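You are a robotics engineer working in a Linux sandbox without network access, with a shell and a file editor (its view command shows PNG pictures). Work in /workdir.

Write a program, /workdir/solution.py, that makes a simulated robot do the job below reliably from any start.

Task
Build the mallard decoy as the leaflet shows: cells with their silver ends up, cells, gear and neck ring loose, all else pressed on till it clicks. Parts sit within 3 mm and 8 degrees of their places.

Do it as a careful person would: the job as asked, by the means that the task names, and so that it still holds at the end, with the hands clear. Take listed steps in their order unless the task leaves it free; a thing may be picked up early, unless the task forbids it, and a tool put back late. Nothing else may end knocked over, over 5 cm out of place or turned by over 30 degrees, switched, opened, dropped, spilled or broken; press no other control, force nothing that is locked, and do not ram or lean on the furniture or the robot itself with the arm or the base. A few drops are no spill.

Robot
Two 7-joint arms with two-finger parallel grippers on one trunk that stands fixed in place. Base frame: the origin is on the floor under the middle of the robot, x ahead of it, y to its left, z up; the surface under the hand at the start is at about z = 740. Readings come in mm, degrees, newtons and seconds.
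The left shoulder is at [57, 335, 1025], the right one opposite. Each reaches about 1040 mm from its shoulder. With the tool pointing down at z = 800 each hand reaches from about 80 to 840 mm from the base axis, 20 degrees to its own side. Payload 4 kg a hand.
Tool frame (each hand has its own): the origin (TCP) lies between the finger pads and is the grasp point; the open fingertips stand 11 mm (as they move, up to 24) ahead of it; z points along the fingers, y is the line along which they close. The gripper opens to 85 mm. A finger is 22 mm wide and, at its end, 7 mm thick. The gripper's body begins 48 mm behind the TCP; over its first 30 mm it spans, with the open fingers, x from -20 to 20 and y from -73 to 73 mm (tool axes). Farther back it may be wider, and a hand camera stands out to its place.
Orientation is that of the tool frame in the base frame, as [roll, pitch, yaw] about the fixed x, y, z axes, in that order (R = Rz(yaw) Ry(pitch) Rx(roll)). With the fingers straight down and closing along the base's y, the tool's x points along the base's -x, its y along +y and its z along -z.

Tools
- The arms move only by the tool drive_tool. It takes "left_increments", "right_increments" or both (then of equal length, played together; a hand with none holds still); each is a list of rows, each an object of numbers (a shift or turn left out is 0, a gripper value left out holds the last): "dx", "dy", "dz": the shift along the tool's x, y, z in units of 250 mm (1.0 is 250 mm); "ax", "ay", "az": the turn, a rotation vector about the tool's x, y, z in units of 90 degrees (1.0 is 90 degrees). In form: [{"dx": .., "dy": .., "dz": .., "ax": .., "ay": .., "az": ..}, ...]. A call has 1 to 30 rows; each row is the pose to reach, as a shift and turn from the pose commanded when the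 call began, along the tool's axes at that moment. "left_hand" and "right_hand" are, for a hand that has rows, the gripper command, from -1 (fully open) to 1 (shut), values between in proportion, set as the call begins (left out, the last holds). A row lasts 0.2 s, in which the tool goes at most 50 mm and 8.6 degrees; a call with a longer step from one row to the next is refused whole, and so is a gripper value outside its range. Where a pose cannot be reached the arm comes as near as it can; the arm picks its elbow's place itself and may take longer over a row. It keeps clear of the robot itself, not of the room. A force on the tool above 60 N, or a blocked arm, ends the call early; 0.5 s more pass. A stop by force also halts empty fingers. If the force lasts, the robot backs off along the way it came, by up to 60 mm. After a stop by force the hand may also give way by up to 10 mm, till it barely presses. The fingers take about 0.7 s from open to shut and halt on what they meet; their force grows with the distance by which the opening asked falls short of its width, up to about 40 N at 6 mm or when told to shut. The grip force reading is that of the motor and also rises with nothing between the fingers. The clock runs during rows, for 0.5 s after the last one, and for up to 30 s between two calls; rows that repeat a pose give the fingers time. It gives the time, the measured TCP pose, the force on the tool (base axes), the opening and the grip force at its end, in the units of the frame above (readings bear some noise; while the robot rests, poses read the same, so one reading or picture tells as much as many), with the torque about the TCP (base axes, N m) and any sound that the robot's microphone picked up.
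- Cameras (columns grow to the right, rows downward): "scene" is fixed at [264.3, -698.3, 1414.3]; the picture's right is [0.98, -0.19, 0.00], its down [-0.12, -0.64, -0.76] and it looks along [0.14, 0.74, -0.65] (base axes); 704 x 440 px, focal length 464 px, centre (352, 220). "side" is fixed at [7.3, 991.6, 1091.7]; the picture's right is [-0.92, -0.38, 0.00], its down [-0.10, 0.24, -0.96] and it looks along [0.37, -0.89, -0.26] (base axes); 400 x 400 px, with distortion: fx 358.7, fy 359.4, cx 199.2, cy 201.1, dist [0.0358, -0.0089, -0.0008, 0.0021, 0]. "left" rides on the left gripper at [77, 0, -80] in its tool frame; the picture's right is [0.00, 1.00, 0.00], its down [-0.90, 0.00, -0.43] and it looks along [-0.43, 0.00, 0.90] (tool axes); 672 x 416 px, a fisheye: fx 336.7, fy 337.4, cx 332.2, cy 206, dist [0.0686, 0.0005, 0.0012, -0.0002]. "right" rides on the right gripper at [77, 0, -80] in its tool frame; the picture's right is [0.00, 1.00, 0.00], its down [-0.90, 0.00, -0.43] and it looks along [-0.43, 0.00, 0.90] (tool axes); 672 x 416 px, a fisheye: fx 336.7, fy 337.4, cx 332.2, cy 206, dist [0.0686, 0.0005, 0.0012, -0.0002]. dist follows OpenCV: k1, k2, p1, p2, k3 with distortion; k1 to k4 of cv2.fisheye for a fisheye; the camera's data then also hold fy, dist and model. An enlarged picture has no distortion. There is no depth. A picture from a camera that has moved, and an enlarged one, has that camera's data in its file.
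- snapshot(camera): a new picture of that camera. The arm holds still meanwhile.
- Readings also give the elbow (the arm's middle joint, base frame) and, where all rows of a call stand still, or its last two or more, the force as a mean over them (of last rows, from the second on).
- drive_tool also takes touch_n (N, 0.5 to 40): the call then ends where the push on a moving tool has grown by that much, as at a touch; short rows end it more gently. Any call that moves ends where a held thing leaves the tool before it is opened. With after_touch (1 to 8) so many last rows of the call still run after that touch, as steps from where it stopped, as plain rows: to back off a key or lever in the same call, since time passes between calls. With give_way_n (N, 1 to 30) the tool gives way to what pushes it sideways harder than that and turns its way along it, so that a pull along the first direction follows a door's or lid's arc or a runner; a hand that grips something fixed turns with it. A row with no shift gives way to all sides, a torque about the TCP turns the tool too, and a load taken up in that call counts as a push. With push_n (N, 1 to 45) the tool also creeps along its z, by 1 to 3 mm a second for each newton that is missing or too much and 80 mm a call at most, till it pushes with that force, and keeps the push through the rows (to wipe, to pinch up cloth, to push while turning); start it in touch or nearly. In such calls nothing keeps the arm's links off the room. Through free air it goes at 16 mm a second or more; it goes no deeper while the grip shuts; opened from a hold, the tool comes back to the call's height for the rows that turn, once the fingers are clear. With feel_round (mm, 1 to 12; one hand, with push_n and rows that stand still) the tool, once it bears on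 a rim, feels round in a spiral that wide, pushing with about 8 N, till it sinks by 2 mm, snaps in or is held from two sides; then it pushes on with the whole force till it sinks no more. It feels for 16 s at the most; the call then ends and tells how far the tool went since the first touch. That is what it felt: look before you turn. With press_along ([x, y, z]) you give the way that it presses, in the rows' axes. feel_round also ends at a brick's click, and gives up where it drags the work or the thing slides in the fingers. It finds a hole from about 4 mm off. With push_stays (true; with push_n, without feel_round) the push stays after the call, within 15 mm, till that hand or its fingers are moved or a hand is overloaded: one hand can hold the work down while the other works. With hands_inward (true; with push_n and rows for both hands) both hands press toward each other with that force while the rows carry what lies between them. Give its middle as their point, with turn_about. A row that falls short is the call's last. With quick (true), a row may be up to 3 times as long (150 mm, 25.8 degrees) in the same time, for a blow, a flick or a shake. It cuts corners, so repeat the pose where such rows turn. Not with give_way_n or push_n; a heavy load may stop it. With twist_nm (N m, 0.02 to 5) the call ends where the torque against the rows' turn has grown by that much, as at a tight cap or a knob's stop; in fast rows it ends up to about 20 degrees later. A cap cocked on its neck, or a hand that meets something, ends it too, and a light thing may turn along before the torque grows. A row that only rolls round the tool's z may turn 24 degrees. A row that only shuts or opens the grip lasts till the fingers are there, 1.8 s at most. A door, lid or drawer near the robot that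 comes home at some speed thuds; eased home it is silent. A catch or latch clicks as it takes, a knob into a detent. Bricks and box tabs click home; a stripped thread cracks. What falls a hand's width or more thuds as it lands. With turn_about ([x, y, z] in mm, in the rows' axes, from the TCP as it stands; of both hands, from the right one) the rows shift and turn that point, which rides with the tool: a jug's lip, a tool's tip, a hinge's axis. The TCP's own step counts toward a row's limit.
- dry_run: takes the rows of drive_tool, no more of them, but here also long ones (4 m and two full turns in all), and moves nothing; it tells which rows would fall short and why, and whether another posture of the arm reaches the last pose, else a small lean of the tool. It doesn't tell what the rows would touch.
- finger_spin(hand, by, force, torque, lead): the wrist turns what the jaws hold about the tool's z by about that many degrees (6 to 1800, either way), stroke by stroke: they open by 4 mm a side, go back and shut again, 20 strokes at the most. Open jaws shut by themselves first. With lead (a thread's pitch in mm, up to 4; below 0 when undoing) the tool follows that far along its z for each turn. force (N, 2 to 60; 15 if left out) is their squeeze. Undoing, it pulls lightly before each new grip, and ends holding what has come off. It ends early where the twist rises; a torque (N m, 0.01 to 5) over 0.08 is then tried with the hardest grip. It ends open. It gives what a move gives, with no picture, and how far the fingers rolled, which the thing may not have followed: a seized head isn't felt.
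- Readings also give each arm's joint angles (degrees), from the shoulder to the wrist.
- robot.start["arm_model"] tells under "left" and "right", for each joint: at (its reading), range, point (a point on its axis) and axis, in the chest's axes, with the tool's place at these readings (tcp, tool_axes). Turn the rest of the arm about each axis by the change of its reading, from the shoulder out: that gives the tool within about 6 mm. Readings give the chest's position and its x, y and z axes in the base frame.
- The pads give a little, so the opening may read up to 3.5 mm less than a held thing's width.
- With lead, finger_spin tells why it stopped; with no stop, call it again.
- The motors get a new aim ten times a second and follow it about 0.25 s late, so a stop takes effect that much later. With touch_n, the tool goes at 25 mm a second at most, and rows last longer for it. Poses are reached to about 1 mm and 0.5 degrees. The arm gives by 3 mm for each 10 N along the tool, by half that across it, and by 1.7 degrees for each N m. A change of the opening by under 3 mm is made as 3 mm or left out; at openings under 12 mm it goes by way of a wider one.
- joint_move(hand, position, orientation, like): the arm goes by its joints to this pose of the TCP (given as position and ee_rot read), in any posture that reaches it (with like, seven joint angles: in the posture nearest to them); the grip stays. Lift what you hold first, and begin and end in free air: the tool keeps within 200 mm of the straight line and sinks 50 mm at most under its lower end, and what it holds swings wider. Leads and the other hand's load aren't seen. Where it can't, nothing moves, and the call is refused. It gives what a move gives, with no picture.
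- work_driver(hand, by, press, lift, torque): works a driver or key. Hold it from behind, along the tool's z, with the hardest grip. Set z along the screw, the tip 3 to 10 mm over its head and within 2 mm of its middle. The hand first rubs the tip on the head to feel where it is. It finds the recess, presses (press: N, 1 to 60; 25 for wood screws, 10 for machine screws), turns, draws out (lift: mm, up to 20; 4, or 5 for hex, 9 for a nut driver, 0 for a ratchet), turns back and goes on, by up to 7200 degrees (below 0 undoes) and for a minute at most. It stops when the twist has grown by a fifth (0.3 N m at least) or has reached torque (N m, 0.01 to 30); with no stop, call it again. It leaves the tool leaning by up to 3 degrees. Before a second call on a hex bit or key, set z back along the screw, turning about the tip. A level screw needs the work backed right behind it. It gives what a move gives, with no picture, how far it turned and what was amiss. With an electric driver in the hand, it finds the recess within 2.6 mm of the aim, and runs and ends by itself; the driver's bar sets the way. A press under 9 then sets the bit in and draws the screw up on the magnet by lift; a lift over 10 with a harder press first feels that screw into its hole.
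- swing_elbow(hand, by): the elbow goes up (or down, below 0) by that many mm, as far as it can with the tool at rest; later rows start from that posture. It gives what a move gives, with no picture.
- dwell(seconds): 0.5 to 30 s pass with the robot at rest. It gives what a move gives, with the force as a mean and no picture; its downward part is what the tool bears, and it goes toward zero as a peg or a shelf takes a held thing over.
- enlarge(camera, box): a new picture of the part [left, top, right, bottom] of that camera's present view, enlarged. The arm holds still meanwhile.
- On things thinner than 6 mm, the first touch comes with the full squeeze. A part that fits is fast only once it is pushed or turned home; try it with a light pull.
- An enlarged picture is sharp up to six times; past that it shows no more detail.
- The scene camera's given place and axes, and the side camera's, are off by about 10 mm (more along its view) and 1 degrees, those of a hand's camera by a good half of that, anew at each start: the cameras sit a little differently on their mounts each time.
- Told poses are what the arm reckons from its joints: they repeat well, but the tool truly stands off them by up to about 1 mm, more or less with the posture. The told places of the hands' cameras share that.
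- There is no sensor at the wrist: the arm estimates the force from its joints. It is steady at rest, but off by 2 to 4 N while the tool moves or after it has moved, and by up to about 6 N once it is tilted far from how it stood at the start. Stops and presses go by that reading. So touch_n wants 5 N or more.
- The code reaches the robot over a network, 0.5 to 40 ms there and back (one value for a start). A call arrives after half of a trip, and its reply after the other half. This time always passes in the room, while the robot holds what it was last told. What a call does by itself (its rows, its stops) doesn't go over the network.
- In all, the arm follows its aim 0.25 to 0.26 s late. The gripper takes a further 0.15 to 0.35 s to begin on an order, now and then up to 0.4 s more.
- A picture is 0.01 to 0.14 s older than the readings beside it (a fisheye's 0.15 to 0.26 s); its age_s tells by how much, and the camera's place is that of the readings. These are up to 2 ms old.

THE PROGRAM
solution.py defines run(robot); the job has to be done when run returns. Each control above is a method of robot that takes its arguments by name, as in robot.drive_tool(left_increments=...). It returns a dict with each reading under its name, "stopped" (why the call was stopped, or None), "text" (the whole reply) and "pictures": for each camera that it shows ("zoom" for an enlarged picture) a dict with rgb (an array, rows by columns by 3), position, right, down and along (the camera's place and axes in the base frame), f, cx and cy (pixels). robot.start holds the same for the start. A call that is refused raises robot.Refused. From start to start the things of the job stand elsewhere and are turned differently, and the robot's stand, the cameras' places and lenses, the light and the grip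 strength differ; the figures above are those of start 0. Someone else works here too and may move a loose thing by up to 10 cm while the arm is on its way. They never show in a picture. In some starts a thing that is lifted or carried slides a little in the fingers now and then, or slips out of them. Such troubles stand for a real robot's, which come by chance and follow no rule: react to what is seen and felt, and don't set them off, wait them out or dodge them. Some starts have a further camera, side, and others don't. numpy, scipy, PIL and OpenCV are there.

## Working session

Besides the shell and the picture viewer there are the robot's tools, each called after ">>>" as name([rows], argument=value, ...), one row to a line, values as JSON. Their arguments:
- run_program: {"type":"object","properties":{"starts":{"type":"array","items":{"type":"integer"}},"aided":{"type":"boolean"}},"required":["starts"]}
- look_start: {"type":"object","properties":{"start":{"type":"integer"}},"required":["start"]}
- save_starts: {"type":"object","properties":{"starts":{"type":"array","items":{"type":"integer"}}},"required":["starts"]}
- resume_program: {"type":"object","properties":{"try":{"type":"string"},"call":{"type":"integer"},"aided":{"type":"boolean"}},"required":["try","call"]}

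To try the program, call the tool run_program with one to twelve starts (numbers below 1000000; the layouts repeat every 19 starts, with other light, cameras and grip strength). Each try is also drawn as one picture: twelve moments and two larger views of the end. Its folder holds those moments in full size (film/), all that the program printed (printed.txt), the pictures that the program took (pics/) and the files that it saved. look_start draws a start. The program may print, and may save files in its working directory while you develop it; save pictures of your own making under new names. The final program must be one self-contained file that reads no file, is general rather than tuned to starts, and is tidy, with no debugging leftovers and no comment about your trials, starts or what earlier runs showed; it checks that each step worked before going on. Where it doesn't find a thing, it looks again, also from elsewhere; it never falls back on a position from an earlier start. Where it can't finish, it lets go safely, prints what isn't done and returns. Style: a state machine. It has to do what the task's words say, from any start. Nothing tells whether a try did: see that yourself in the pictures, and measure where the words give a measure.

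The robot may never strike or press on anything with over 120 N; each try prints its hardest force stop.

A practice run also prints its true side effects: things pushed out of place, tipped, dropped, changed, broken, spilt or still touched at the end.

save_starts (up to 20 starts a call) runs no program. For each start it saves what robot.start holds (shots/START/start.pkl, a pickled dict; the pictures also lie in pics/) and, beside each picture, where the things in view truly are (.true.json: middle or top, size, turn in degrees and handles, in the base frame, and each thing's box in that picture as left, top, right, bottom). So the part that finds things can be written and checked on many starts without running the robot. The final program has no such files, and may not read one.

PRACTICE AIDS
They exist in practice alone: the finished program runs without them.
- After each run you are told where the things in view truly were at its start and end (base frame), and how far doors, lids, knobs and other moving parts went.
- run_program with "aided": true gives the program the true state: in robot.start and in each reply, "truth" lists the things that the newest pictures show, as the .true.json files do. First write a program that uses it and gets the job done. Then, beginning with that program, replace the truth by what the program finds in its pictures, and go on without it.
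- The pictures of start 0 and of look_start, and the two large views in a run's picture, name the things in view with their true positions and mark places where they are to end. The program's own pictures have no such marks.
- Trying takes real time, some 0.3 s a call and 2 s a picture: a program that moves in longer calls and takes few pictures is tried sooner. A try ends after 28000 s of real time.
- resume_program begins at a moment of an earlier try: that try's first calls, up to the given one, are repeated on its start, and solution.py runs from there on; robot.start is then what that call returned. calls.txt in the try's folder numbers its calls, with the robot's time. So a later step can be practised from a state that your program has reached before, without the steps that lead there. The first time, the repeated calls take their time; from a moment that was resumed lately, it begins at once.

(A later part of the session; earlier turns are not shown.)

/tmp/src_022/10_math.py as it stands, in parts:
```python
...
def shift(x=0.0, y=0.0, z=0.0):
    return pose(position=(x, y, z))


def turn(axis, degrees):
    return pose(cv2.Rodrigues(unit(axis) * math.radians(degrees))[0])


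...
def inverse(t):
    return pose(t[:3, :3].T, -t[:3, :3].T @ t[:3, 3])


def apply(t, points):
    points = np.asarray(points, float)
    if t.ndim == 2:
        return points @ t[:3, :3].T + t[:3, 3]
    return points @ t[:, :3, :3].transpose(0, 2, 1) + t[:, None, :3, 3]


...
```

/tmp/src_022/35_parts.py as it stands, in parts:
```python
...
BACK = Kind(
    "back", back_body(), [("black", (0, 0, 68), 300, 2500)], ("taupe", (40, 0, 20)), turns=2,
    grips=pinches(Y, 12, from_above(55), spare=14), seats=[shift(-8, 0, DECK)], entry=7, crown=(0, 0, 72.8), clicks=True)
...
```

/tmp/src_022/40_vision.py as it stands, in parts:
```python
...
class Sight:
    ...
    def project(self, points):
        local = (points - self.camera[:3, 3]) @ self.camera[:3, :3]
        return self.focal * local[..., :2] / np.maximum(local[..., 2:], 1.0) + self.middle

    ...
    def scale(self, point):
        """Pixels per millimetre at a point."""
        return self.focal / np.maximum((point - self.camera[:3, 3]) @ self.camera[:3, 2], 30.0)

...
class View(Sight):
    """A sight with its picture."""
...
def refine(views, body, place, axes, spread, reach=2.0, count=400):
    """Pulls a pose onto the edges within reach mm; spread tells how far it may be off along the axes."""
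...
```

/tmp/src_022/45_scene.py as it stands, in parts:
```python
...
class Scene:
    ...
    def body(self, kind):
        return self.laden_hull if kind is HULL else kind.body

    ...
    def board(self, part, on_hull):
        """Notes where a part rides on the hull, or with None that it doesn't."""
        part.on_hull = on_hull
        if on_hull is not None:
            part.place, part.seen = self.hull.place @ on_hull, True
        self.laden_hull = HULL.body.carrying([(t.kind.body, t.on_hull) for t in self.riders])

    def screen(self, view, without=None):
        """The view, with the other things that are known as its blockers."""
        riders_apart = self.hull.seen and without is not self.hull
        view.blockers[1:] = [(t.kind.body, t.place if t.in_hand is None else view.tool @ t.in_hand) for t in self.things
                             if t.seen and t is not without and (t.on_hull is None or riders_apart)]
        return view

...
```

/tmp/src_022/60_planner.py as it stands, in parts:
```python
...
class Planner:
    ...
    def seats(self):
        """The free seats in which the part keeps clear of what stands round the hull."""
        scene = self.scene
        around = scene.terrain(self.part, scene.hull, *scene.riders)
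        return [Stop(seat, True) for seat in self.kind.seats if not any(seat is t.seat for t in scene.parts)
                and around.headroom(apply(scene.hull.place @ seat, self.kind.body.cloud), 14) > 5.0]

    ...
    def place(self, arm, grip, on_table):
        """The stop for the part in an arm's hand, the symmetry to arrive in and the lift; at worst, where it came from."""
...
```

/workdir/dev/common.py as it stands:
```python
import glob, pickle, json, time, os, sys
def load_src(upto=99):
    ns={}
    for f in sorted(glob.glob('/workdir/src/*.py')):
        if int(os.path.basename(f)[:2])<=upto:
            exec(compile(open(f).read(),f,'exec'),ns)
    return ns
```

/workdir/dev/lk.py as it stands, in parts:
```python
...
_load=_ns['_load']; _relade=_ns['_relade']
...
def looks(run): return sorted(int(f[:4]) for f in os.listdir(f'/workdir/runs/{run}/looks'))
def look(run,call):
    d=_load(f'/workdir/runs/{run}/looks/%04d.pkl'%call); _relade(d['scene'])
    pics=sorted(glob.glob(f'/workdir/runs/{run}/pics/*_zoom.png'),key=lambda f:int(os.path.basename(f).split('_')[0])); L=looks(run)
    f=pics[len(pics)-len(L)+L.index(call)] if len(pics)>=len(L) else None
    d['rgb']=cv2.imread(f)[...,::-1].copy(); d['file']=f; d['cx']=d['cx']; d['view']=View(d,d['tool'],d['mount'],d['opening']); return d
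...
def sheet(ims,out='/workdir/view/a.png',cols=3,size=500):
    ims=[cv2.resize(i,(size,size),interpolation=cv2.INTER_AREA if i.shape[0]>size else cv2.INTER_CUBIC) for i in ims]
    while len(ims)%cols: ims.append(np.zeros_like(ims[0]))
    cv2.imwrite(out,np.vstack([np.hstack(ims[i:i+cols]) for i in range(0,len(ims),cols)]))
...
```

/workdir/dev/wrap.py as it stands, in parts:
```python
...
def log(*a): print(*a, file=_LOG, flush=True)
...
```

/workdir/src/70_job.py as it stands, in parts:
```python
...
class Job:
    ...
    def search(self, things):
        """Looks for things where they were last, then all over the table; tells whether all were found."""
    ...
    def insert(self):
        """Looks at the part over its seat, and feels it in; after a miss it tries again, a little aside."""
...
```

View /workdir/view/b.png

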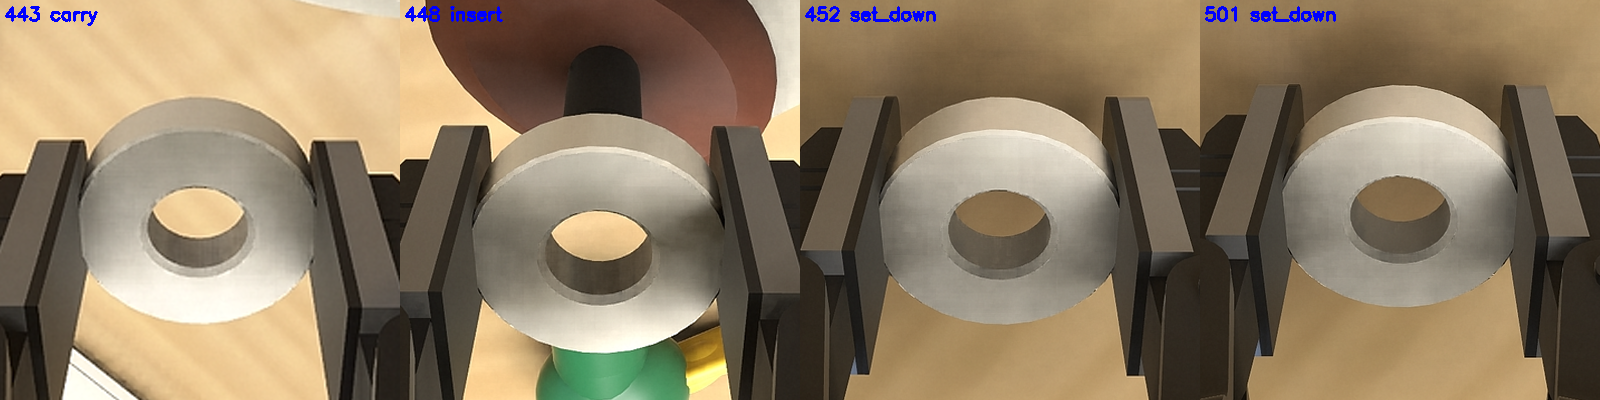

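View /workdir/view/a.png

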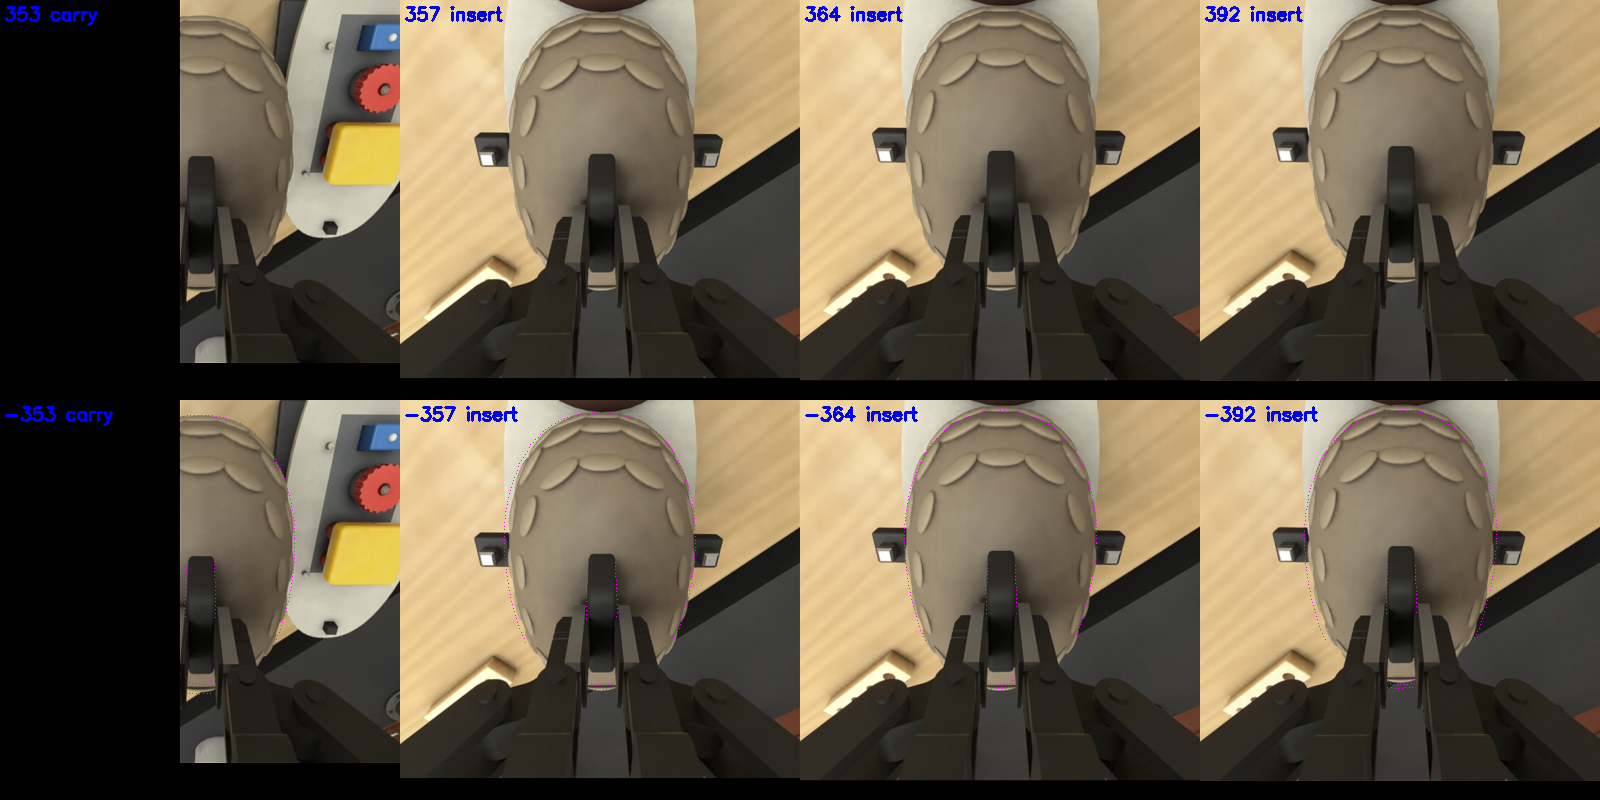

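```bash
cd /workdir && for r in runs/021_start* runs/022_start*; do echo "$r $(dev/sm.sh $(basename $r) | grep '^back' | cut -c1-150)"; grep "follow_load back" $r/log.txt | head -2 | cut -c26-150; done
```

```text
runs/021_start26 back@303: A(l12/0) G C I h1.2 snap@26N p0.1 R K |
e [ 0.7   0.54 -0.32 -0.38 -0.12 -0.19] 0.72/0.39/217 0.68/0.39/210 0.63/0.39/212
e [ 0.18 -0.52 -0.37  0.43 -0.08  0.33] 0.67/0.72/396 0.58/0.71/387 0.59/0.71/394
runs/021_start28 back@316: A(l12/0) G C I h1.1 p0.8 R K P snap@30N K |
e [-0.17 -1.38  0.48  0.85 -0.48 -0.49] 0.64/0.46/253 0.67/0.44/234 0.64/0.45/248
e [ 0.32  0.87 -0.11 -0.42 -0.03 -1.45] 0.59/0.72/397 0.61/0.72/386 0.60/0.72/395
runs/021_start29 back@295: A(l12/0) G C I h1.8 snap@25N p-0.2 R K |
e [-0.47 -0.86  0.56  0.57 -0.4  -0.42] 0.63/0.34/170 0.71/0.35/171 0.65/0.36/198
e [-0.03  0.63 -0.68 -0.32 -1.16 -0.17] 0.63/0.70/387 0.64/0.70/387 0.66/0.72/355
runs/021_start30 back@343: A(l12/0) G C I h0.0 snap@25N p-1.0 R K |
e [ 0.04 -0.22  0.37  0.15  0.03  0.32] 0.71/0.39/215 0.70/0.39/216 0.68/0.39/216
e [ 0.12  0.34 -0.18 -0.29 -0.01 -0.15] 0.60/0.70/387 0.65/0.70/384 0.63/0.70/388
runs/021_start31 back@296: A(l12/0) G C I h1.4 snap@24N p-0.4 R K |
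e [-0.18 -0.78  0.57  0.38 -0.31  0.18] 0.70/0.40/221 0.69/0.40/217 0.72/0.39/203
e [-0.25  0.35 -0.43 -0.19 -1.05 -0.52] 0.63/0.72/397 0.64/0.72/385 0.65/0.72/396
runs/021_start32 
runs/021_start33 back@325: A(l12/0) G C I h1.2 snap@22N p-0.0 R K |
e [ 1.07  0.4  -0.16 -0.35  0.16 -0.21] 0.72/0.39/213 0.63/0.36/194 0.61/0.38/205
e [ 0.2  -0.48 -0.31  0.43 -0.11  0.35] 0.68/0.71/393 0.60/0.70/381 0.60/0.71/391
runs/021_start34 back@315: A(l12/0) G C I h1.6 snap@22N p-0.6 R K |
e [-1.75  0.72 -0.05 -0.47 -0.93  0.08] 0.64/0.32/158 0.66/0.32/160 0.63/0.31/155
e [ 0.36 -0.86  0.26  0.69 -0.49  0.  ] 0.59/0.71/354 0.64/0.71/353 0.57/0.71/351
runs/021_start35 back@323: A(l12/0) G C I h1.6 snap@28N p0.1 R K |
e [ 0.56  0.48 -0.24 -0.44  0.03 -0.33] 0.72/0.46/254 0.63/0.44/240 0.68/0.46/252
e [ 0.16 -0.42 -0.22  0.22 -0.05  0.24] 0.69/0.72/397 0.65/0.71/388 0.63/0.72/397
runs/021_start36 
runs/021_start37 back@301: A(l12/0) <level z37 up1.0> moved(back,86) | A(l12/0) G C I h1.0 snap@27N p-0.4 R K |
e [ 0.52  0.47  0.21 -0.5  -0.03 -0.09] 0.69/0.45/248 0.67/0.44/236 0.66/0.45/246
e [ 1.07 -0.74 -0.67  0.45  0.17  0.31] 0.67/0.72/395 0.64/0.71/388 0.65/0.71/392
runs/021_start40 back@325: A(l12/30) G C I h1.1 snap@22N p-0.1 R K |
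e [-0.36  0.34  0.7  -0.32 -0.64 -0.2 ] 0.51/0.42/234 0.49/0.48/257 0.46/0.50/271
e [ 1.21 -0.35 -0.75  0.28  0.72  0.47] 0.56/0.63/348 0.52/0.64/350 0.57/0.63/349
runs/022_start38 back@284: A(l12/0) G C I h14.7 slid(3,2) h6.0 I h6.2 I h6.1 I h6.0 I h6.0 I h14.2 | C D h4.5 | A(l12/0) G C I h15.0 slid(2,0) h6.1 I h5.9 I h5.6 I h5.
e [ 0.82 -1.7   1.84  1.03  1.24  0.56] 0.40/0.46/255 0.60/0.47/259 0.68/0.46/255 0.58/0.46/255
e [-2.23  1.1   3.23 -0.76  1.84 -0.12] 0.45/0.74/405 0.62/0.74/403 0.63/0.74/403 0.63/0.74/408
runs/022_start39 back@340: A(l12/0) G C I h15.3 slid(2,1) h7.1 I h7.5 I h7.4 I h7.1 I h7.1 I h14.5 slid(8,3) | C D h-0.5 | A(l12/0) G C I h14.9 slid(4,3) h2.4 snap@24N
e [ 0.14 -0.82  0.14  0.8   2.33  0.57] 0.47/0.46/253 0.61/0.46/252 0.67/0.45/246 0.66/0.46/254
e [-2.08  0.61  2.28 -0.41  1.05  0.17] 0.45/0.71/393 0.61/0.71/391 0.60/0.71/379 0.59/0.72/402
runs/022_start41 back@295: A(l12/0) G C I h1.3 snap@25N p-0.1 R K |
e [ 0.04 -0.13  0.18 -0.03 -0.02 -0.02] 0.64/0.46/251 0.69/0.46/252 0.66/0.45/242 0.64/0.45/246
e [ 0.13 -0.22  0.04  0.02 -0.01 -0.03] 0.65/0.72/396 0.66/0.72/397 0.62/0.71/386 0.66/0.72/394
runs/022_start42 back@334: A(l12/0) G C I h0.8 snap@28N p-0.2 R K |
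e [ 0.7  -0.11 -0.1   0.04  0.09 -0.03] 0.74/0.37/185 0.75/0.39/215 0.66/0.37/182 0.70/0.36/181
e [ 0.33  0.28 -0.27 -0.09  0.05  0.02] 0.65/0.73/362 0.67/0.71/392 0.63/0.72/359 0.56/0.72/357
runs/022_start43 back@354: A(l12/0) G C I h0.1 snap@16N p-1.2 R K |
e [ 0.43 -0.07  0.13 -0.02  0.06 -0.02] 0.62/0.37/205 0.67/0.37/205 0.61/0.37/205 0.67/0.37/205
e [ 0.09 -0.39  0.04  0.06  0.01 -0.03] 0.59/0.71/391 0.63/0.71/393 0.65/0.70/380 0.64/0.71/391
runs/022_start44 back@346: A(l12/30) G C I h1.5 snap@21N p0.2 R K |
e [ 0.17  0.09 -0.15 -0.03  0.06  0.03] 0.63/0.44/236 0.67/0.44/234 0.67/0.44/234 0.64/0.44/234
e [ 0.13 -0.21  0.04  0.03  0.06 -0.04] 0.57/0.73/386 0.60/0.73/385 0.41/0.85/429 0.53/0.76/393
runs/022_start46 back@303: A(l12/0) G C I h1.7 snap@25N p-0.1 R K |
e [-0.52 -0.04  0.1  -0.04 -0.12 -0.02] 0.63/0.44/242 0.67/0.43/238 0.63/0.42/230 0.61/0.43/236
e [-0.02 -0.16  0.05  0.01 -0.04 -0.01] 0.64/0.73/399 0.64/0.73/400 0.61/0.72/390 0.64/0.72/399
runs/022_start49 back@328: A(l12/0) G C I h1.0 snap@26N p-0.4 R K |
e [ 0.81 -0.39 -0.24  0.08  0.13 -0.03] 0.70/0.46/252 0.68/0.45/250 0.69/0.44/241 0.63/0.45/250
e [ 0.22  0.07 -0.25 -0.05  0.04  0.01] 0.65/0.71/391 0.67/0.71/392 0.65/0.70/383 0.60/0.70/389
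runs/022_start51 back@309: A(l12/15) G C slid(3,0) I h5.1 I h3.0 snap@30N p1.3 R K |
e [-2.08 -0.75  3.34  0.5  -0.5   0.44] 0.56/0.32/177 0.64/0.32/177 0.69/0.35/192 0.69/0.32/176
e [ 1.03  0.85  1.77 -0.45 -1.38 -0.18] 0.56/0.62/343 0.62/0.62/342 0.63/0.63/348 0.58/0.62/344
runs/022_start52 back@325: A(l12/0) G C I h1.1 snap@22N p-0.1 R K |
e [ 0.84 -0.13 -0.16  0.05  0.14 -0.03] 0.75/0.38/188 0.69/0.38/188 0.71/0.39/191 0.61/0.40/196
e [ 0.24  0.29 -0.28 -0.08  0.05 -0.01] 0.65/0.75/371 0.66/0.75/371 0.57/0.74/367 0.57/0.74/366
runs/022_start55 back@303: A(l12/0) G C I h0.8 snap@17N p-0.3 R K |
e [ 0.67 -0.13 -0.25 -0.03  0.09 -0.03] 0.58/0.47/261 0.57/0.47/261 0.54/0.45/242 0.62/0.47/263
e [ 0.34 -0.2  -0.27  0.01  0.04 -0.03] 0.61/0.72/402 0.62/0.72/402 0.58/0.71/382 0.61/0.72/400
runs/022_start56 back@319: A(l12/0) G C I h0.9 snap@19N p-0.4 R K |
e [ 0.84  0.52 -0.17 -0.15  0.12  0.03] 0.73/0.38/211 0.78/0.39/212 0.65/0.38/206 0.71/0.38/210
e [ 0.28 -0.02 -0.22  0.02 -0.    0.01] 0.67/0.71/393 0.69/0.71/393 0.63/0.70/380 0.64/0.71/391
```

```bash
cd /workdir && python - <<'E'
import glob,re,numpy as np
for f in sorted(glob.glob('runs/02[12]_*/log.txt'))+sorted(glob.glob('runs/019_*/log.txt')):
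    st='';lean=''
    for l in open(f):
        m=re.match(r'([A-Z_]+) .*call (\d+)',l)
        if m: prev,st=st,m.group(1)[:3]+m.group(2)
        m=re.search(r'(w\d+ lean \d+)',l)
        if m: lean=m.group(1)
        m=re.search(r'follow_load (.*) (True|False) \[(.*?)\](.*)',l)
        if m:
            v=np.array(m.group(3).split(),float)
            if np.abs(v[:3]).max()>1.8 or abs(v[4])>2.5 or m.group(2)=='False': print(f[5:-8],st,lean,m.group(1),m.group(2)[0],v.round(1),' '.join(x.split('/')[0] for x in m.group(4).split()))
E
```

```text
021_start26 SET217 w26 lean 45 motor T [-3.  -0.1  5.5  0.2  1.7  0.3] 0.74 0.90 0.79
021_start30 CAR282 w26 lean 0 motor T [ 0.6 -0.1  3.5  0.1  2.2 -0. ] 0.62 0.74 0.74
021_start31 SET180 w26 lean 30 motor T [-2.4  0.4  1.6 -0.4 -1.5 -0. ] 0.76 0.66 0.69
021_start32 INS126 w14 lean 15 cell T [ 2.1  0.   0.8 -0.   2.9 -0.1] 0.79 0.68 0.80
021_start32 CAR142 w14 lean 15 cell T [-5.8  0.1 -1.  -0.1 -7.2 -0. ] 0.76 0.80 0.81
021_start32 INS145 w14 lean 15 cell T [ 2.1 -0.1  0.7  0.2  2.6  0.1] 0.81 0.71 0.70
021_start32 CAR161 w14 lean 15 cell T [-16.5  -0.2  -3.6   0.2 -19.1   0.1] 0.66 0.89 0.85
021_start32 INS220 w14 lean 15 cell T [-2.4  0.2 -3.1 -0.1 -4.4 -0.2] 0.81 0.81 0.92
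021_start34 SET423 w36 lean 26 head T [ 0.9 -0.  -1.2 -1.  -2.8  2. ] 0.80 0.52 0.48
021_start35 SET179 w26 lean 30 motor T [ 2.   0.1  2.8 -0.1  0.2 -0.1] 0.70 0.68 0.66
021_start36 INS102 w14 lean 15 cell T [ 2.8  0.1  0.8 -0.3  3.5 -0.2] 0.72 0.74 0.73
021_start36 CAR118 w14 lean 15 cell T [-23.4   0.2  -2.5  -0.2 -25.3  -0. ] 0.56 0.76 0.74
021_start36 CAR308 w14 lean 0 cell T [-1.9  0.2  0.3 -0.4 -2.2 -0. ] 0.70 0.67 0.69
022_start38 CAR202 w26 lean 0 motor T [ 0.8 -0.3  2.  -0.1  1.2  0. ] 0.73 0.84 0.81 0.85
022_start38 CAR231 w26 lean 60 receiver T [-1.9 -0.3  1.8  0.1 -0.3 -0. ] 0.69 0.86 0.88 0.86
022_start38 CAR295 w12 lean 0 back T [ 0.8 -1.7  1.8  1.   1.2  0.6] 0.40 0.60 0.68 0.58
022_start38 INS298 w12 lean 0 back T [-2.2  1.1  3.2 -0.8  1.8 -0.1] 0.45 0.62 0.63 0.63
022_start38 CAR355 w12 lean 0 back T [ 1.4 -1.2  1.1  0.8  2.6  0.2] 0.51 0.67 0.68 0.66
022_start38 INS358 w12 lean 0 back T [-2.2  0.7  1.8 -0.5  0.3  0.1] 0.53 0.64 0.61 0.62
022_start38 CAR542 w34 lean 0 tail T [-0.3 -0.2  0.7 -0.  -4.2 -0.1] 0.39 0.81 0.81 0.82
022_start39 INS353 w12 lean 0 back T [-2.1  0.6  2.3 -0.4  1.   0.2] 0.45 0.61 0.60 0.59
022_start39 INS388 w12 lean 0 back T [ 3.5  0.5  7.8 -0.3 -2.5 -0.3] 0.37 0.61 0.60 0.67
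022_start39 CAR410 w12 lean 0 back T [-0.9 -0.5  1.8  0.6  1.7  0.6] 0.46 0.61 0.64 0.65
022_start39 INS413 w12 lean 0 back T [ 2.5  0.8  3.6 -0.6 -2.6 -0.1] 0.55 0.62 0.60 0.60
022_start39 CAR439 w37 lean 0 neck ring T [-2.  -0.3 -0.8  0.  -0.1  0. ] 0.75 0.78 0.78 0.75
022_start39 INS443 w37 lean 0 neck ring T [ 0.9 -0.  -9.5  0.   0.6  0. ] 0.33 0.34 0.82 0.79
022_start39 SET448 w37 lean 0 neck ring T [-0.4 -0.  -2.9 -0.  -0.4 -0. ] 0.30 0.76 0.76 0.75
022_start41 SET230 w26 lean 30 motor T [-2.2 -0.5  1.6  0.2 -1.6 -0. ] 0.53 0.69 0.65 0.55
022_start41 SET456 w34 lean 38 tail T [ 3.7 -0.4  1.8  0.4  3.   0.6] 0.23 0.30 0.80 0.63
022_start41 CAR550 w24 lean 0 right wing T [ 0.6 -0.   0.4 -0.1  2.9  0. ] 0.69 0.91 0.88 0.83
022_start42 CAR98 w14 lean 0 cell T [-2.6  0.   4.5  0.5  1.2  0. ] 0.70 0.78 0.79 0.77
022_start42 INS179 w49 lean 0 cell lid T [ 0.3  0.1  3.1 -0.2 -0.1  0.1] 0.41 0.92 0.92 0.92
022_start42 CAR398 w34 lean 0 tail T [ 0.8  0.2  0.7 -0.1  6.5 -0. ] 0.41 0.79 0.79 0.72
022_start43 SET274 w26 lean 30 motor T [ -7.7   0.2 -11.9  -0.2 -12.    0.1] 0.02 0.09 0.44 0.41
022_start43 CAR300 w26 lean 60 motor T [ 1.6 -0.1  2.6  0.1 -0.2 -0.1] 0.60 0.82 0.82 0.75
022_start44 INS435 w34 lean 15 tail T [ 1.3 -0.1 -1.8  0.1 -0.6  0.1] 0.66 0.76 0.77 0.76
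022_start44 SET572 w24 lean 15 right wing T [-0.4 -0.2  0.4  0.1 -3.   0.1] 0.57 0.80 0.80 0.76
022_start46 CAR103 w14 lean 0 cell T [-0.2 -0.2  2.3  0.  -1.3 -0. ] 0.42 0.67 0.71 0.65
022_start46 INS235 w26 lean 60 receiver T [ 2.1 -0.1  3.2  0.  10.1  0. ] 0.47 0.49 0.80 0.85
022_start46 SET239 w26 lean 60 receiver T [ 2.5  0.1 -0.3 -0.2 -1.9  0.1] 0.67 0.82 0.69 0.68
022_start46 CAR525 w24 lean 15 right wing T [-0.7  0.2  1.2  0.  -4.3  0.2] 0.35 0.86 0.54 0.43
022_start51 CAR102 w14 lean 0 cell T [ 0.5  1.   2.1 -0.9 -1.4 -0. ] 0.50 0.70 0.70 0.69
022_start51 SET189 w26 lean 30 motor T [-2.4 -0.   1.7 -0.  -1.8 -0.1] 0.65 0.82 0.63 0.64
022_start51 CAR319 w12 lean 15 back T [-2.1 -0.8  3.3  0.5 -0.5  0.4] 0.56 0.64 0.69 0.69
022_start51 SET383 w36 lean 26 head T [ 0.5 -0.2 -0.6 -1.2 -3.   1.6] 0.42 0.73 0.47 0.53
022_start52 CAR503 w24 lean 0 right wing T [ 0.6 -0.2  0.7  0.1  4.6  0.2] 0.59 0.84 0.80 0.61
019_start3 CAR201 w26 lean 60 receiver T [ 4.9  0.2  4.7 -0.2  2.9  0.2] 0.56 0.77 0.78
019_start3 SET240 w26 lean 30 motor T [ 4.   0.1  1.5 -0.1  1.5  0.3] 0.60 0.58 0.63
019_start3 CAR307 w33 lean 0 gear T [-2.1  0.1 -0.7 -0.  -2.1 -0. ] 0.64 0.66 0.67
019_start4 SET232 w26 lean 0 receiver T [ 0.4  0.2  2.8 -0.2  1.5 -0.2] 0.82 0.90 0.89
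019_start6 INS77 w14 lean 15 cell T [ 2.3  0.1  0.3 -0.2  2.8 -0.1] 0.77 0.80 0.80
019_start6 CAR84 w14 lean 15 cell T [-2.  -0.4  0.   0.4 -3.1  0.1] 0.81 0.82 0.72
```

```bash
cd /workdir && python - <<'E'
import sys; sys.path.insert(0,'/workdir/dev')
from lk import *
from lk import _load
import pickle
out=[]
for run in sorted(os.path.basename(r) for r in glob.glob('runs/02[12]_*')):
    for c in looks(run):
        d=_load(f'/workdir/runs/{run}/looks/%04d.pkl'%c); p=d['part']
        if p is not None and p.kind is BACK and d['state'] in('approach','grasp','check'): out.append((run,c,d['state']))
print(len(out)); pickle.dump(out,open('/tmp/backs.pkl','wb'))
ims=[]
for run,c,st in [o for o in out if o[0] in('022_start56','022_start44')][:6]:
    d=look(run,c); v=d['view']; P=d['part'].place; q=apply(P,BACK.body.centre); p=v.project(q); s=v.scale(q)
    ims.append(cv2.getRectSubPix(v.rgb[...,::-1].copy(),(int(210*s),int(210*s)),tuple(map(float,p))))
sheet(ims,size=520)
E
```

```text
74
```

View /workdir/view/a.png

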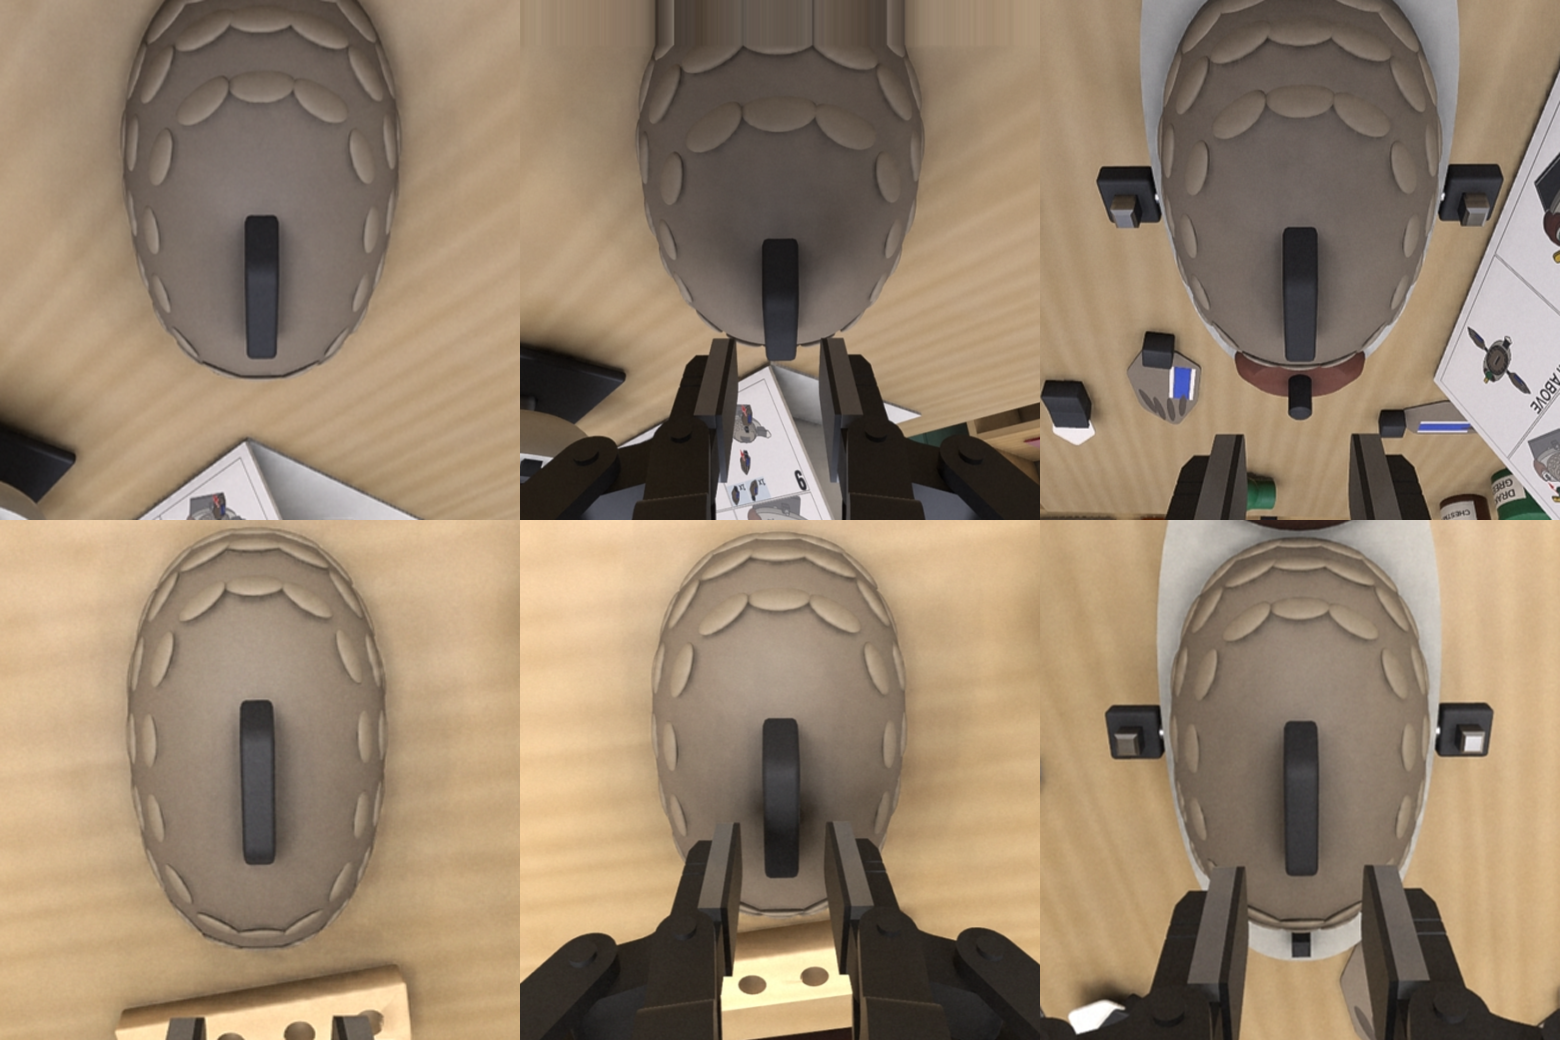

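```bash
cd /workdir && cat > dev/t27.py <<'E'
import sys; sys.path.insert(0,'/workdir/dev')
from lk import *
import pickle
out=pickle.load(open('/tmp/backs.pkl','rb')); V=[]
for run,c,st in out:
    if st!='check': continue
    d=look(run,c); v=d['view']; sc=d['scene']; part=d['part']
    sc.board(part,BACK.seats[0]); sc.screen(v,sc.hull)
    f=refine([v],sc.laden_hull,sc.hull.place,sc.hull.place@shift(z=85),sc.CLOSE_UP,2.0,1500)
    P=f.place@BACK.seats[0]
    if apply(inverse(P),v.camera[:3,3])[0]<0: P=P@turn(Z,180)
    print(run,c,'%.2f'%f.support,apply(inverse(P),v.camera[:3,3]).round())
    V.append((d['rgb'],d['f'],d['cx'],d['cy'],d['tool'],d['mount'],d['opening'],P))
pickle.dump(V,open('/tmp/backviews.pkl','wb'))
E
python dev/t27.py; cat > dev/t28.py <<'E'
import sys; sys.path.insert(0,'/workdir/dev')
from lk import *
import pickle
V=[(View(dict(rgb=r,f=f,cx=cx,cy=cy),t,m,o),P) for r,f,cx,cy,t,m,o,P in pickle.load(open('/tmp/backviews.pkl','rb'))]
xs,ys=np.meshgrid(np.arange(-10,92,.125),np.arange(-60,60,.125))
rho=(np.abs(xs/89)**2.3+np.abs(ys/56.2)**2.3)**(1/2.3); zs=53.2*np.clip(1-rho**(2/.816),0,1)**(.816/2)
pts=np.dstack([xs,ys,zs]); acc=0;n=0
for v,P in V:
    px=v.project(apply(P,pts.reshape(-1,3))).reshape(*xs.shape,2).astype(np.float32)
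    im=cv2.remap(v.rgb[...,::-1].astype(np.float32),px,None,cv2.INTER_LINEAR); ok=(im.sum(2)>0)[...,None]
    acc=acc+im/np.median(im[300:660,400:520],(0,1)); n=n+ok
im=np.clip((acc/np.maximum(n,1)-1)*300+128,0,255).astype(np.uint8).copy()
for x in range(0,91,10): cv2.putText(im,str(x),(int((x+10)*8),12),0,.4,(0,0,255)); im[14:24,int((x+10)*8)]=(0,0,255)
for y in range(-50,51,10): cv2.putText(im,str(y),(12,int((y+60)*8)),0,.4,(0,0,255)); im[int((y+60)*8),:10]=(0,0,255)
cv2.imwrite('view/a.png',im)
E
python dev/t28.py
```

```text
021_start26 333 0.83 [ 98.  -0. 248.]
021_start28 347 0.77 [100.   1. 247.]
021_start28 361 0.87 [ 87.  53. 250.]
021_start29 326 0.84 [ 98.   6. 259.]
021_start30 372 0.85 [101.   2. 257.]
021_start31 326 0.88 [ 98.   3. 252.]
021_start33 353 0.85 [ 98.  -0. 251.]
021_start34 344 0.81 [ 45. 122. 248.]
021_start35 353 0.87 [ 95.  -1. 244.]
021_start37 333 0.87 [ 99.   1. 249.]
021_start40 356 0.82 [147.  -0. 196.]
022_start38 432 0.87 [ 97.   1. 241.]
022_start39 428 0.81 [ 90.   1. 244.]
022_start41 324 0.81 [104.   3. 253.]
022_start42 363 0.81 [ 96.   6. 247.]
022_start43 382 0.87 [101.  -3. 255.]
022_start44 376 0.78 [158.   0. 202.]
022_start46 333 0.79 [103.  -1. 247.]
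022_start49 357 0.79 [ 94.   3. 246.]
022_start51 347 0.83 [  2. 131. 265.]
022_start52 353 0.86 [100.   7. 243.]
022_start55 331 0.85 [ 90.  -0. 234.]
022_start56 347 0.87 [102.   1. 253.]
```

View /workdir/view/a.png

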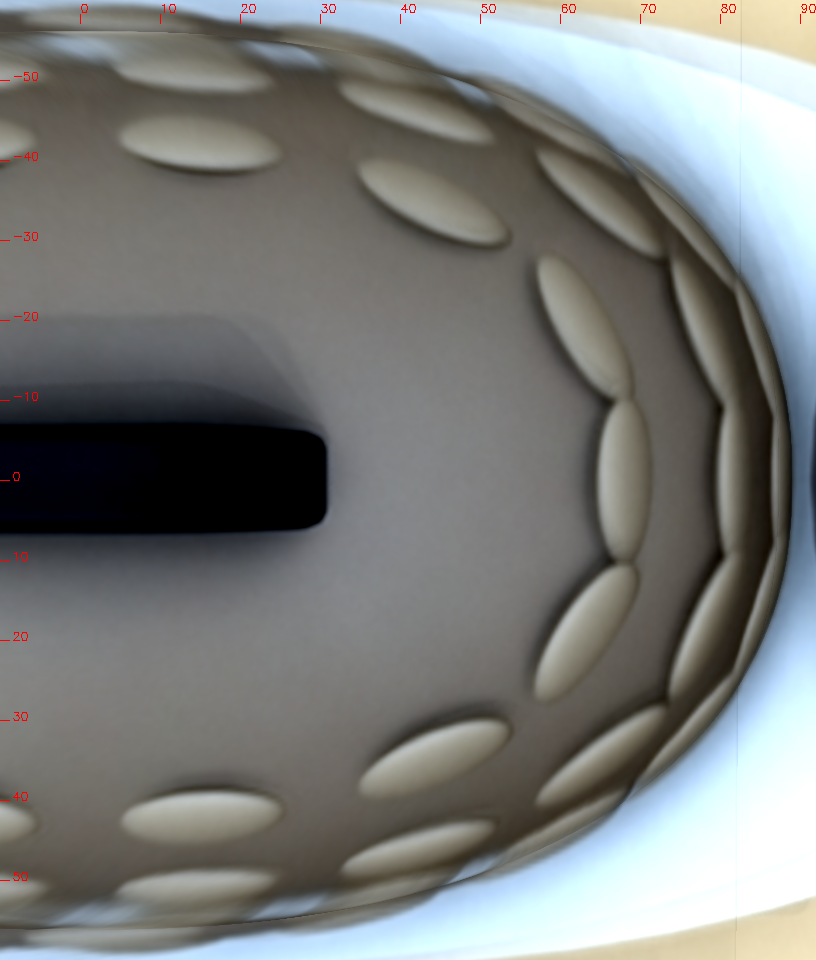

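```bash
cd /workdir && cat dev/bundle.py; sed -n 30,92p src/10_math.py
```

```text
from vis import *
def bundle(make,P,views,place,axes,spread,fixed=(),mount=np.zeros(6),mount_sd=(8,8,8,1,1,1),station_sd=(.4,.4,.4,.03,.03,.03),widths=(4,3,2,1.5,1,.7,.5,.4,.3,.25,.2,.2),count=900,gsd=3,verbose=True):
    """make(P)->(solids,lines,bulk). views need .cam0 and .station"""
    P=dict(P); keys=[k for k in P if k not in fixed]; st=sorted({v.station for v in views})
    ng=len(keys); x=np.r_[[P[k] for k in keys],np.zeros(6),mount,np.zeros(6*len(st))].astype(float)
    x0=x.copy(); sd=np.maximum(np.r_[[gsd]*ng,spread,mount_sd,np.tile(station_sd,len(st))],1e-4)
    def par(x): return {**P,**dict(zip(keys,x[:ng]))}
    def verts(x):
        r=make(par(x)); return np.vstack([*r[0],*r[1]])
    def plc(x): return axes@from_step(x[ng:ng+6])@inverse(axes)@place
    def cam(x,v):
        k=ng+12+6*st.index(v.station); return v.cam0@from_step(x[ng+6:ng+12])@from_step(x[k:k+6])
    for w in widths:
        B=Body(*make(par(x))); V=B.vertices; dV=[(verts(x+1e-3*np.eye(len(x))[i])-V)/1e-3 for i in range(ng)]
        T=plc(x); J=[];O=[];S=[]
        for v in views:
            v.camera=cam(x,v); TRACE_HOOK[:]=[1]
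            pts,nm,_=trace(v,B,T,count); a,b,t=TRACE_HOOK
            if len(pts)==0: continue
            px=v.project(pts); sc=v.scale(apply(T,B.centre)); j=np.zeros((len(pts),len(x))); loc=V[b]*(1-t)+V[a]*t
            f=lambda q:((v.project(q)-px)*nm).sum(1)/1e-3/sc
            for i in range(ng): j[:,i]=f(pts+1e-3*(dV[i][b]*(1-t)+dV[i][a]*t)@T[:3,:3].T)
            for i in range(ng,ng+6): j[:,i]=f(apply(plc(x+1e-3*np.eye(len(x))[i]),loc))
            k=ng+12+6*st.index(v.station)
            for i in range(6):
                v.camera=cam(x+1e-3*np.eye(len(x))[k+i],v); j[:,k+i]=j[:,ng+6+i]=f(pts)
            v.camera=cam(x,v); o,s=v.edges_near(px,nm,math.ceil(2.5*w*sc)+2); J.append(j);O.append(o/sc);S.append(s)
        J,O,S=np.vstack(J),np.vstack(O),np.vstack(S); d=np.zeros(len(x))
        for it in range(6):
            m=S*np.exp(-.5*((O-(J@d)[:,None])/w)**2); W=m/(m.sum(1,keepdims=True)+.15)*.1/max(w,.3)**2
            A=J.T@(J*W.sum(1)[:,None])+np.diag(1/sd**2); d=np.linalg.solve(A,J.T@(W*O).sum(1)-(x-x0)/sd**2)
        x=x+d; x0[:ng]=x[:ng]
        sup=(S*np.exp(-.5*((O-(J@d)[:,None])/.3)**2)).max(1).mean()
    err=np.sqrt(np.diag(np.linalg.inv(A)))
    for v in views: v.camera=cam(x,v)
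    if verbose:
        print('support %.2f'%sup,'pose',x[ng:ng+6],'mount',x[ng+6:ng+12],'+-',err[ng+6:ng+12]); print('stations',x[ng+12:].reshape(-1,6).std(0))
        print(', '.join('%s=%.2f%s'%(k,x[i],'' if err[i]<.15 else '(%.1f)'%err[i]) for i,k in enumerate(keys)))
    return par(x),plc(x),x[ng+6:ng+12],x[ng+12:].reshape(-1,6)
def stations(files):
    vs=[loadview(f) for f in files]
    for v in vs: v.cam0=v.camera.copy(); v.station=tuple(v.p['T'][:3,3].round(0))+tuple(v.p['T'][:3,0].round(2))
    return vs
    t[:3, :3] = rotation
    t[:3, 3] = position
    return t


def shift(x=0.0, y=0.0, z=0.0):
    return pose(position=(x, y, z))


def turn(axis, degrees):
    return pose(cv2.Rodrigues(unit(axis) * math.radians(degrees))[0])


def frame(y_axis, z_axis, position=(0.0, 0.0, 0.0)):
    """The frame with this z axis whose y axis is as near to y_axis as can be."""
    z_axis = unit(z_axis)
    x_axis = unit(np.cross(y_axis, z_axis))
    return pose(np.column_stack([x_axis, np.cross(z_axis, x_axis), z_axis]), position)


def inverse(t):
    return pose(t[:3, :3].T, -t[:3, :3].T @ t[:3, 3])


def apply(t, points):
    points = np.asarray(points, float)
    if t.ndim == 2:
        return points @ t[:3, :3].T + t[:3, 3]
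    return points @ t[:, :3, :3].transpose(0, 2, 1) + t[:, None, :3, 3]


def to_step(t):
    """A transform as six numbers: its shift and its rotation vector in degrees."""
    return np.r_[t[:3, 3], Rotation.from_matrix(t[:3, :3]).as_rotvec(degrees=True)]


def from_step(step):
    return pose(cv2.Rodrigues(np.radians(np.asarray(step[3:], float)))[0], step[:3])


def gap(a, b):
    """The distance and the angle between two poses."""
    step = to_step(inverse(a) @ b)
    return np.linalg.norm(step[:3]), np.linalg.norm(step[3:])


def line(a, b, count):
    """That many poses on the straight way from a to b, without a."""
    step = to_step(inverse(a) @ b)
    return [a @ from_step(step * (i + 1) / count) for i in range(count)]


def angle_between(a, b):
    return math.degrees(math.acos(np.clip(unit(a) @ unit(b), -1.0, 1.0)))


def heading(v):
    return math.degrees(math.atan2(v[1], v[0]))


def wrap(degrees):
    return (degrees + 180.0) % 360.0 - 180.0
```

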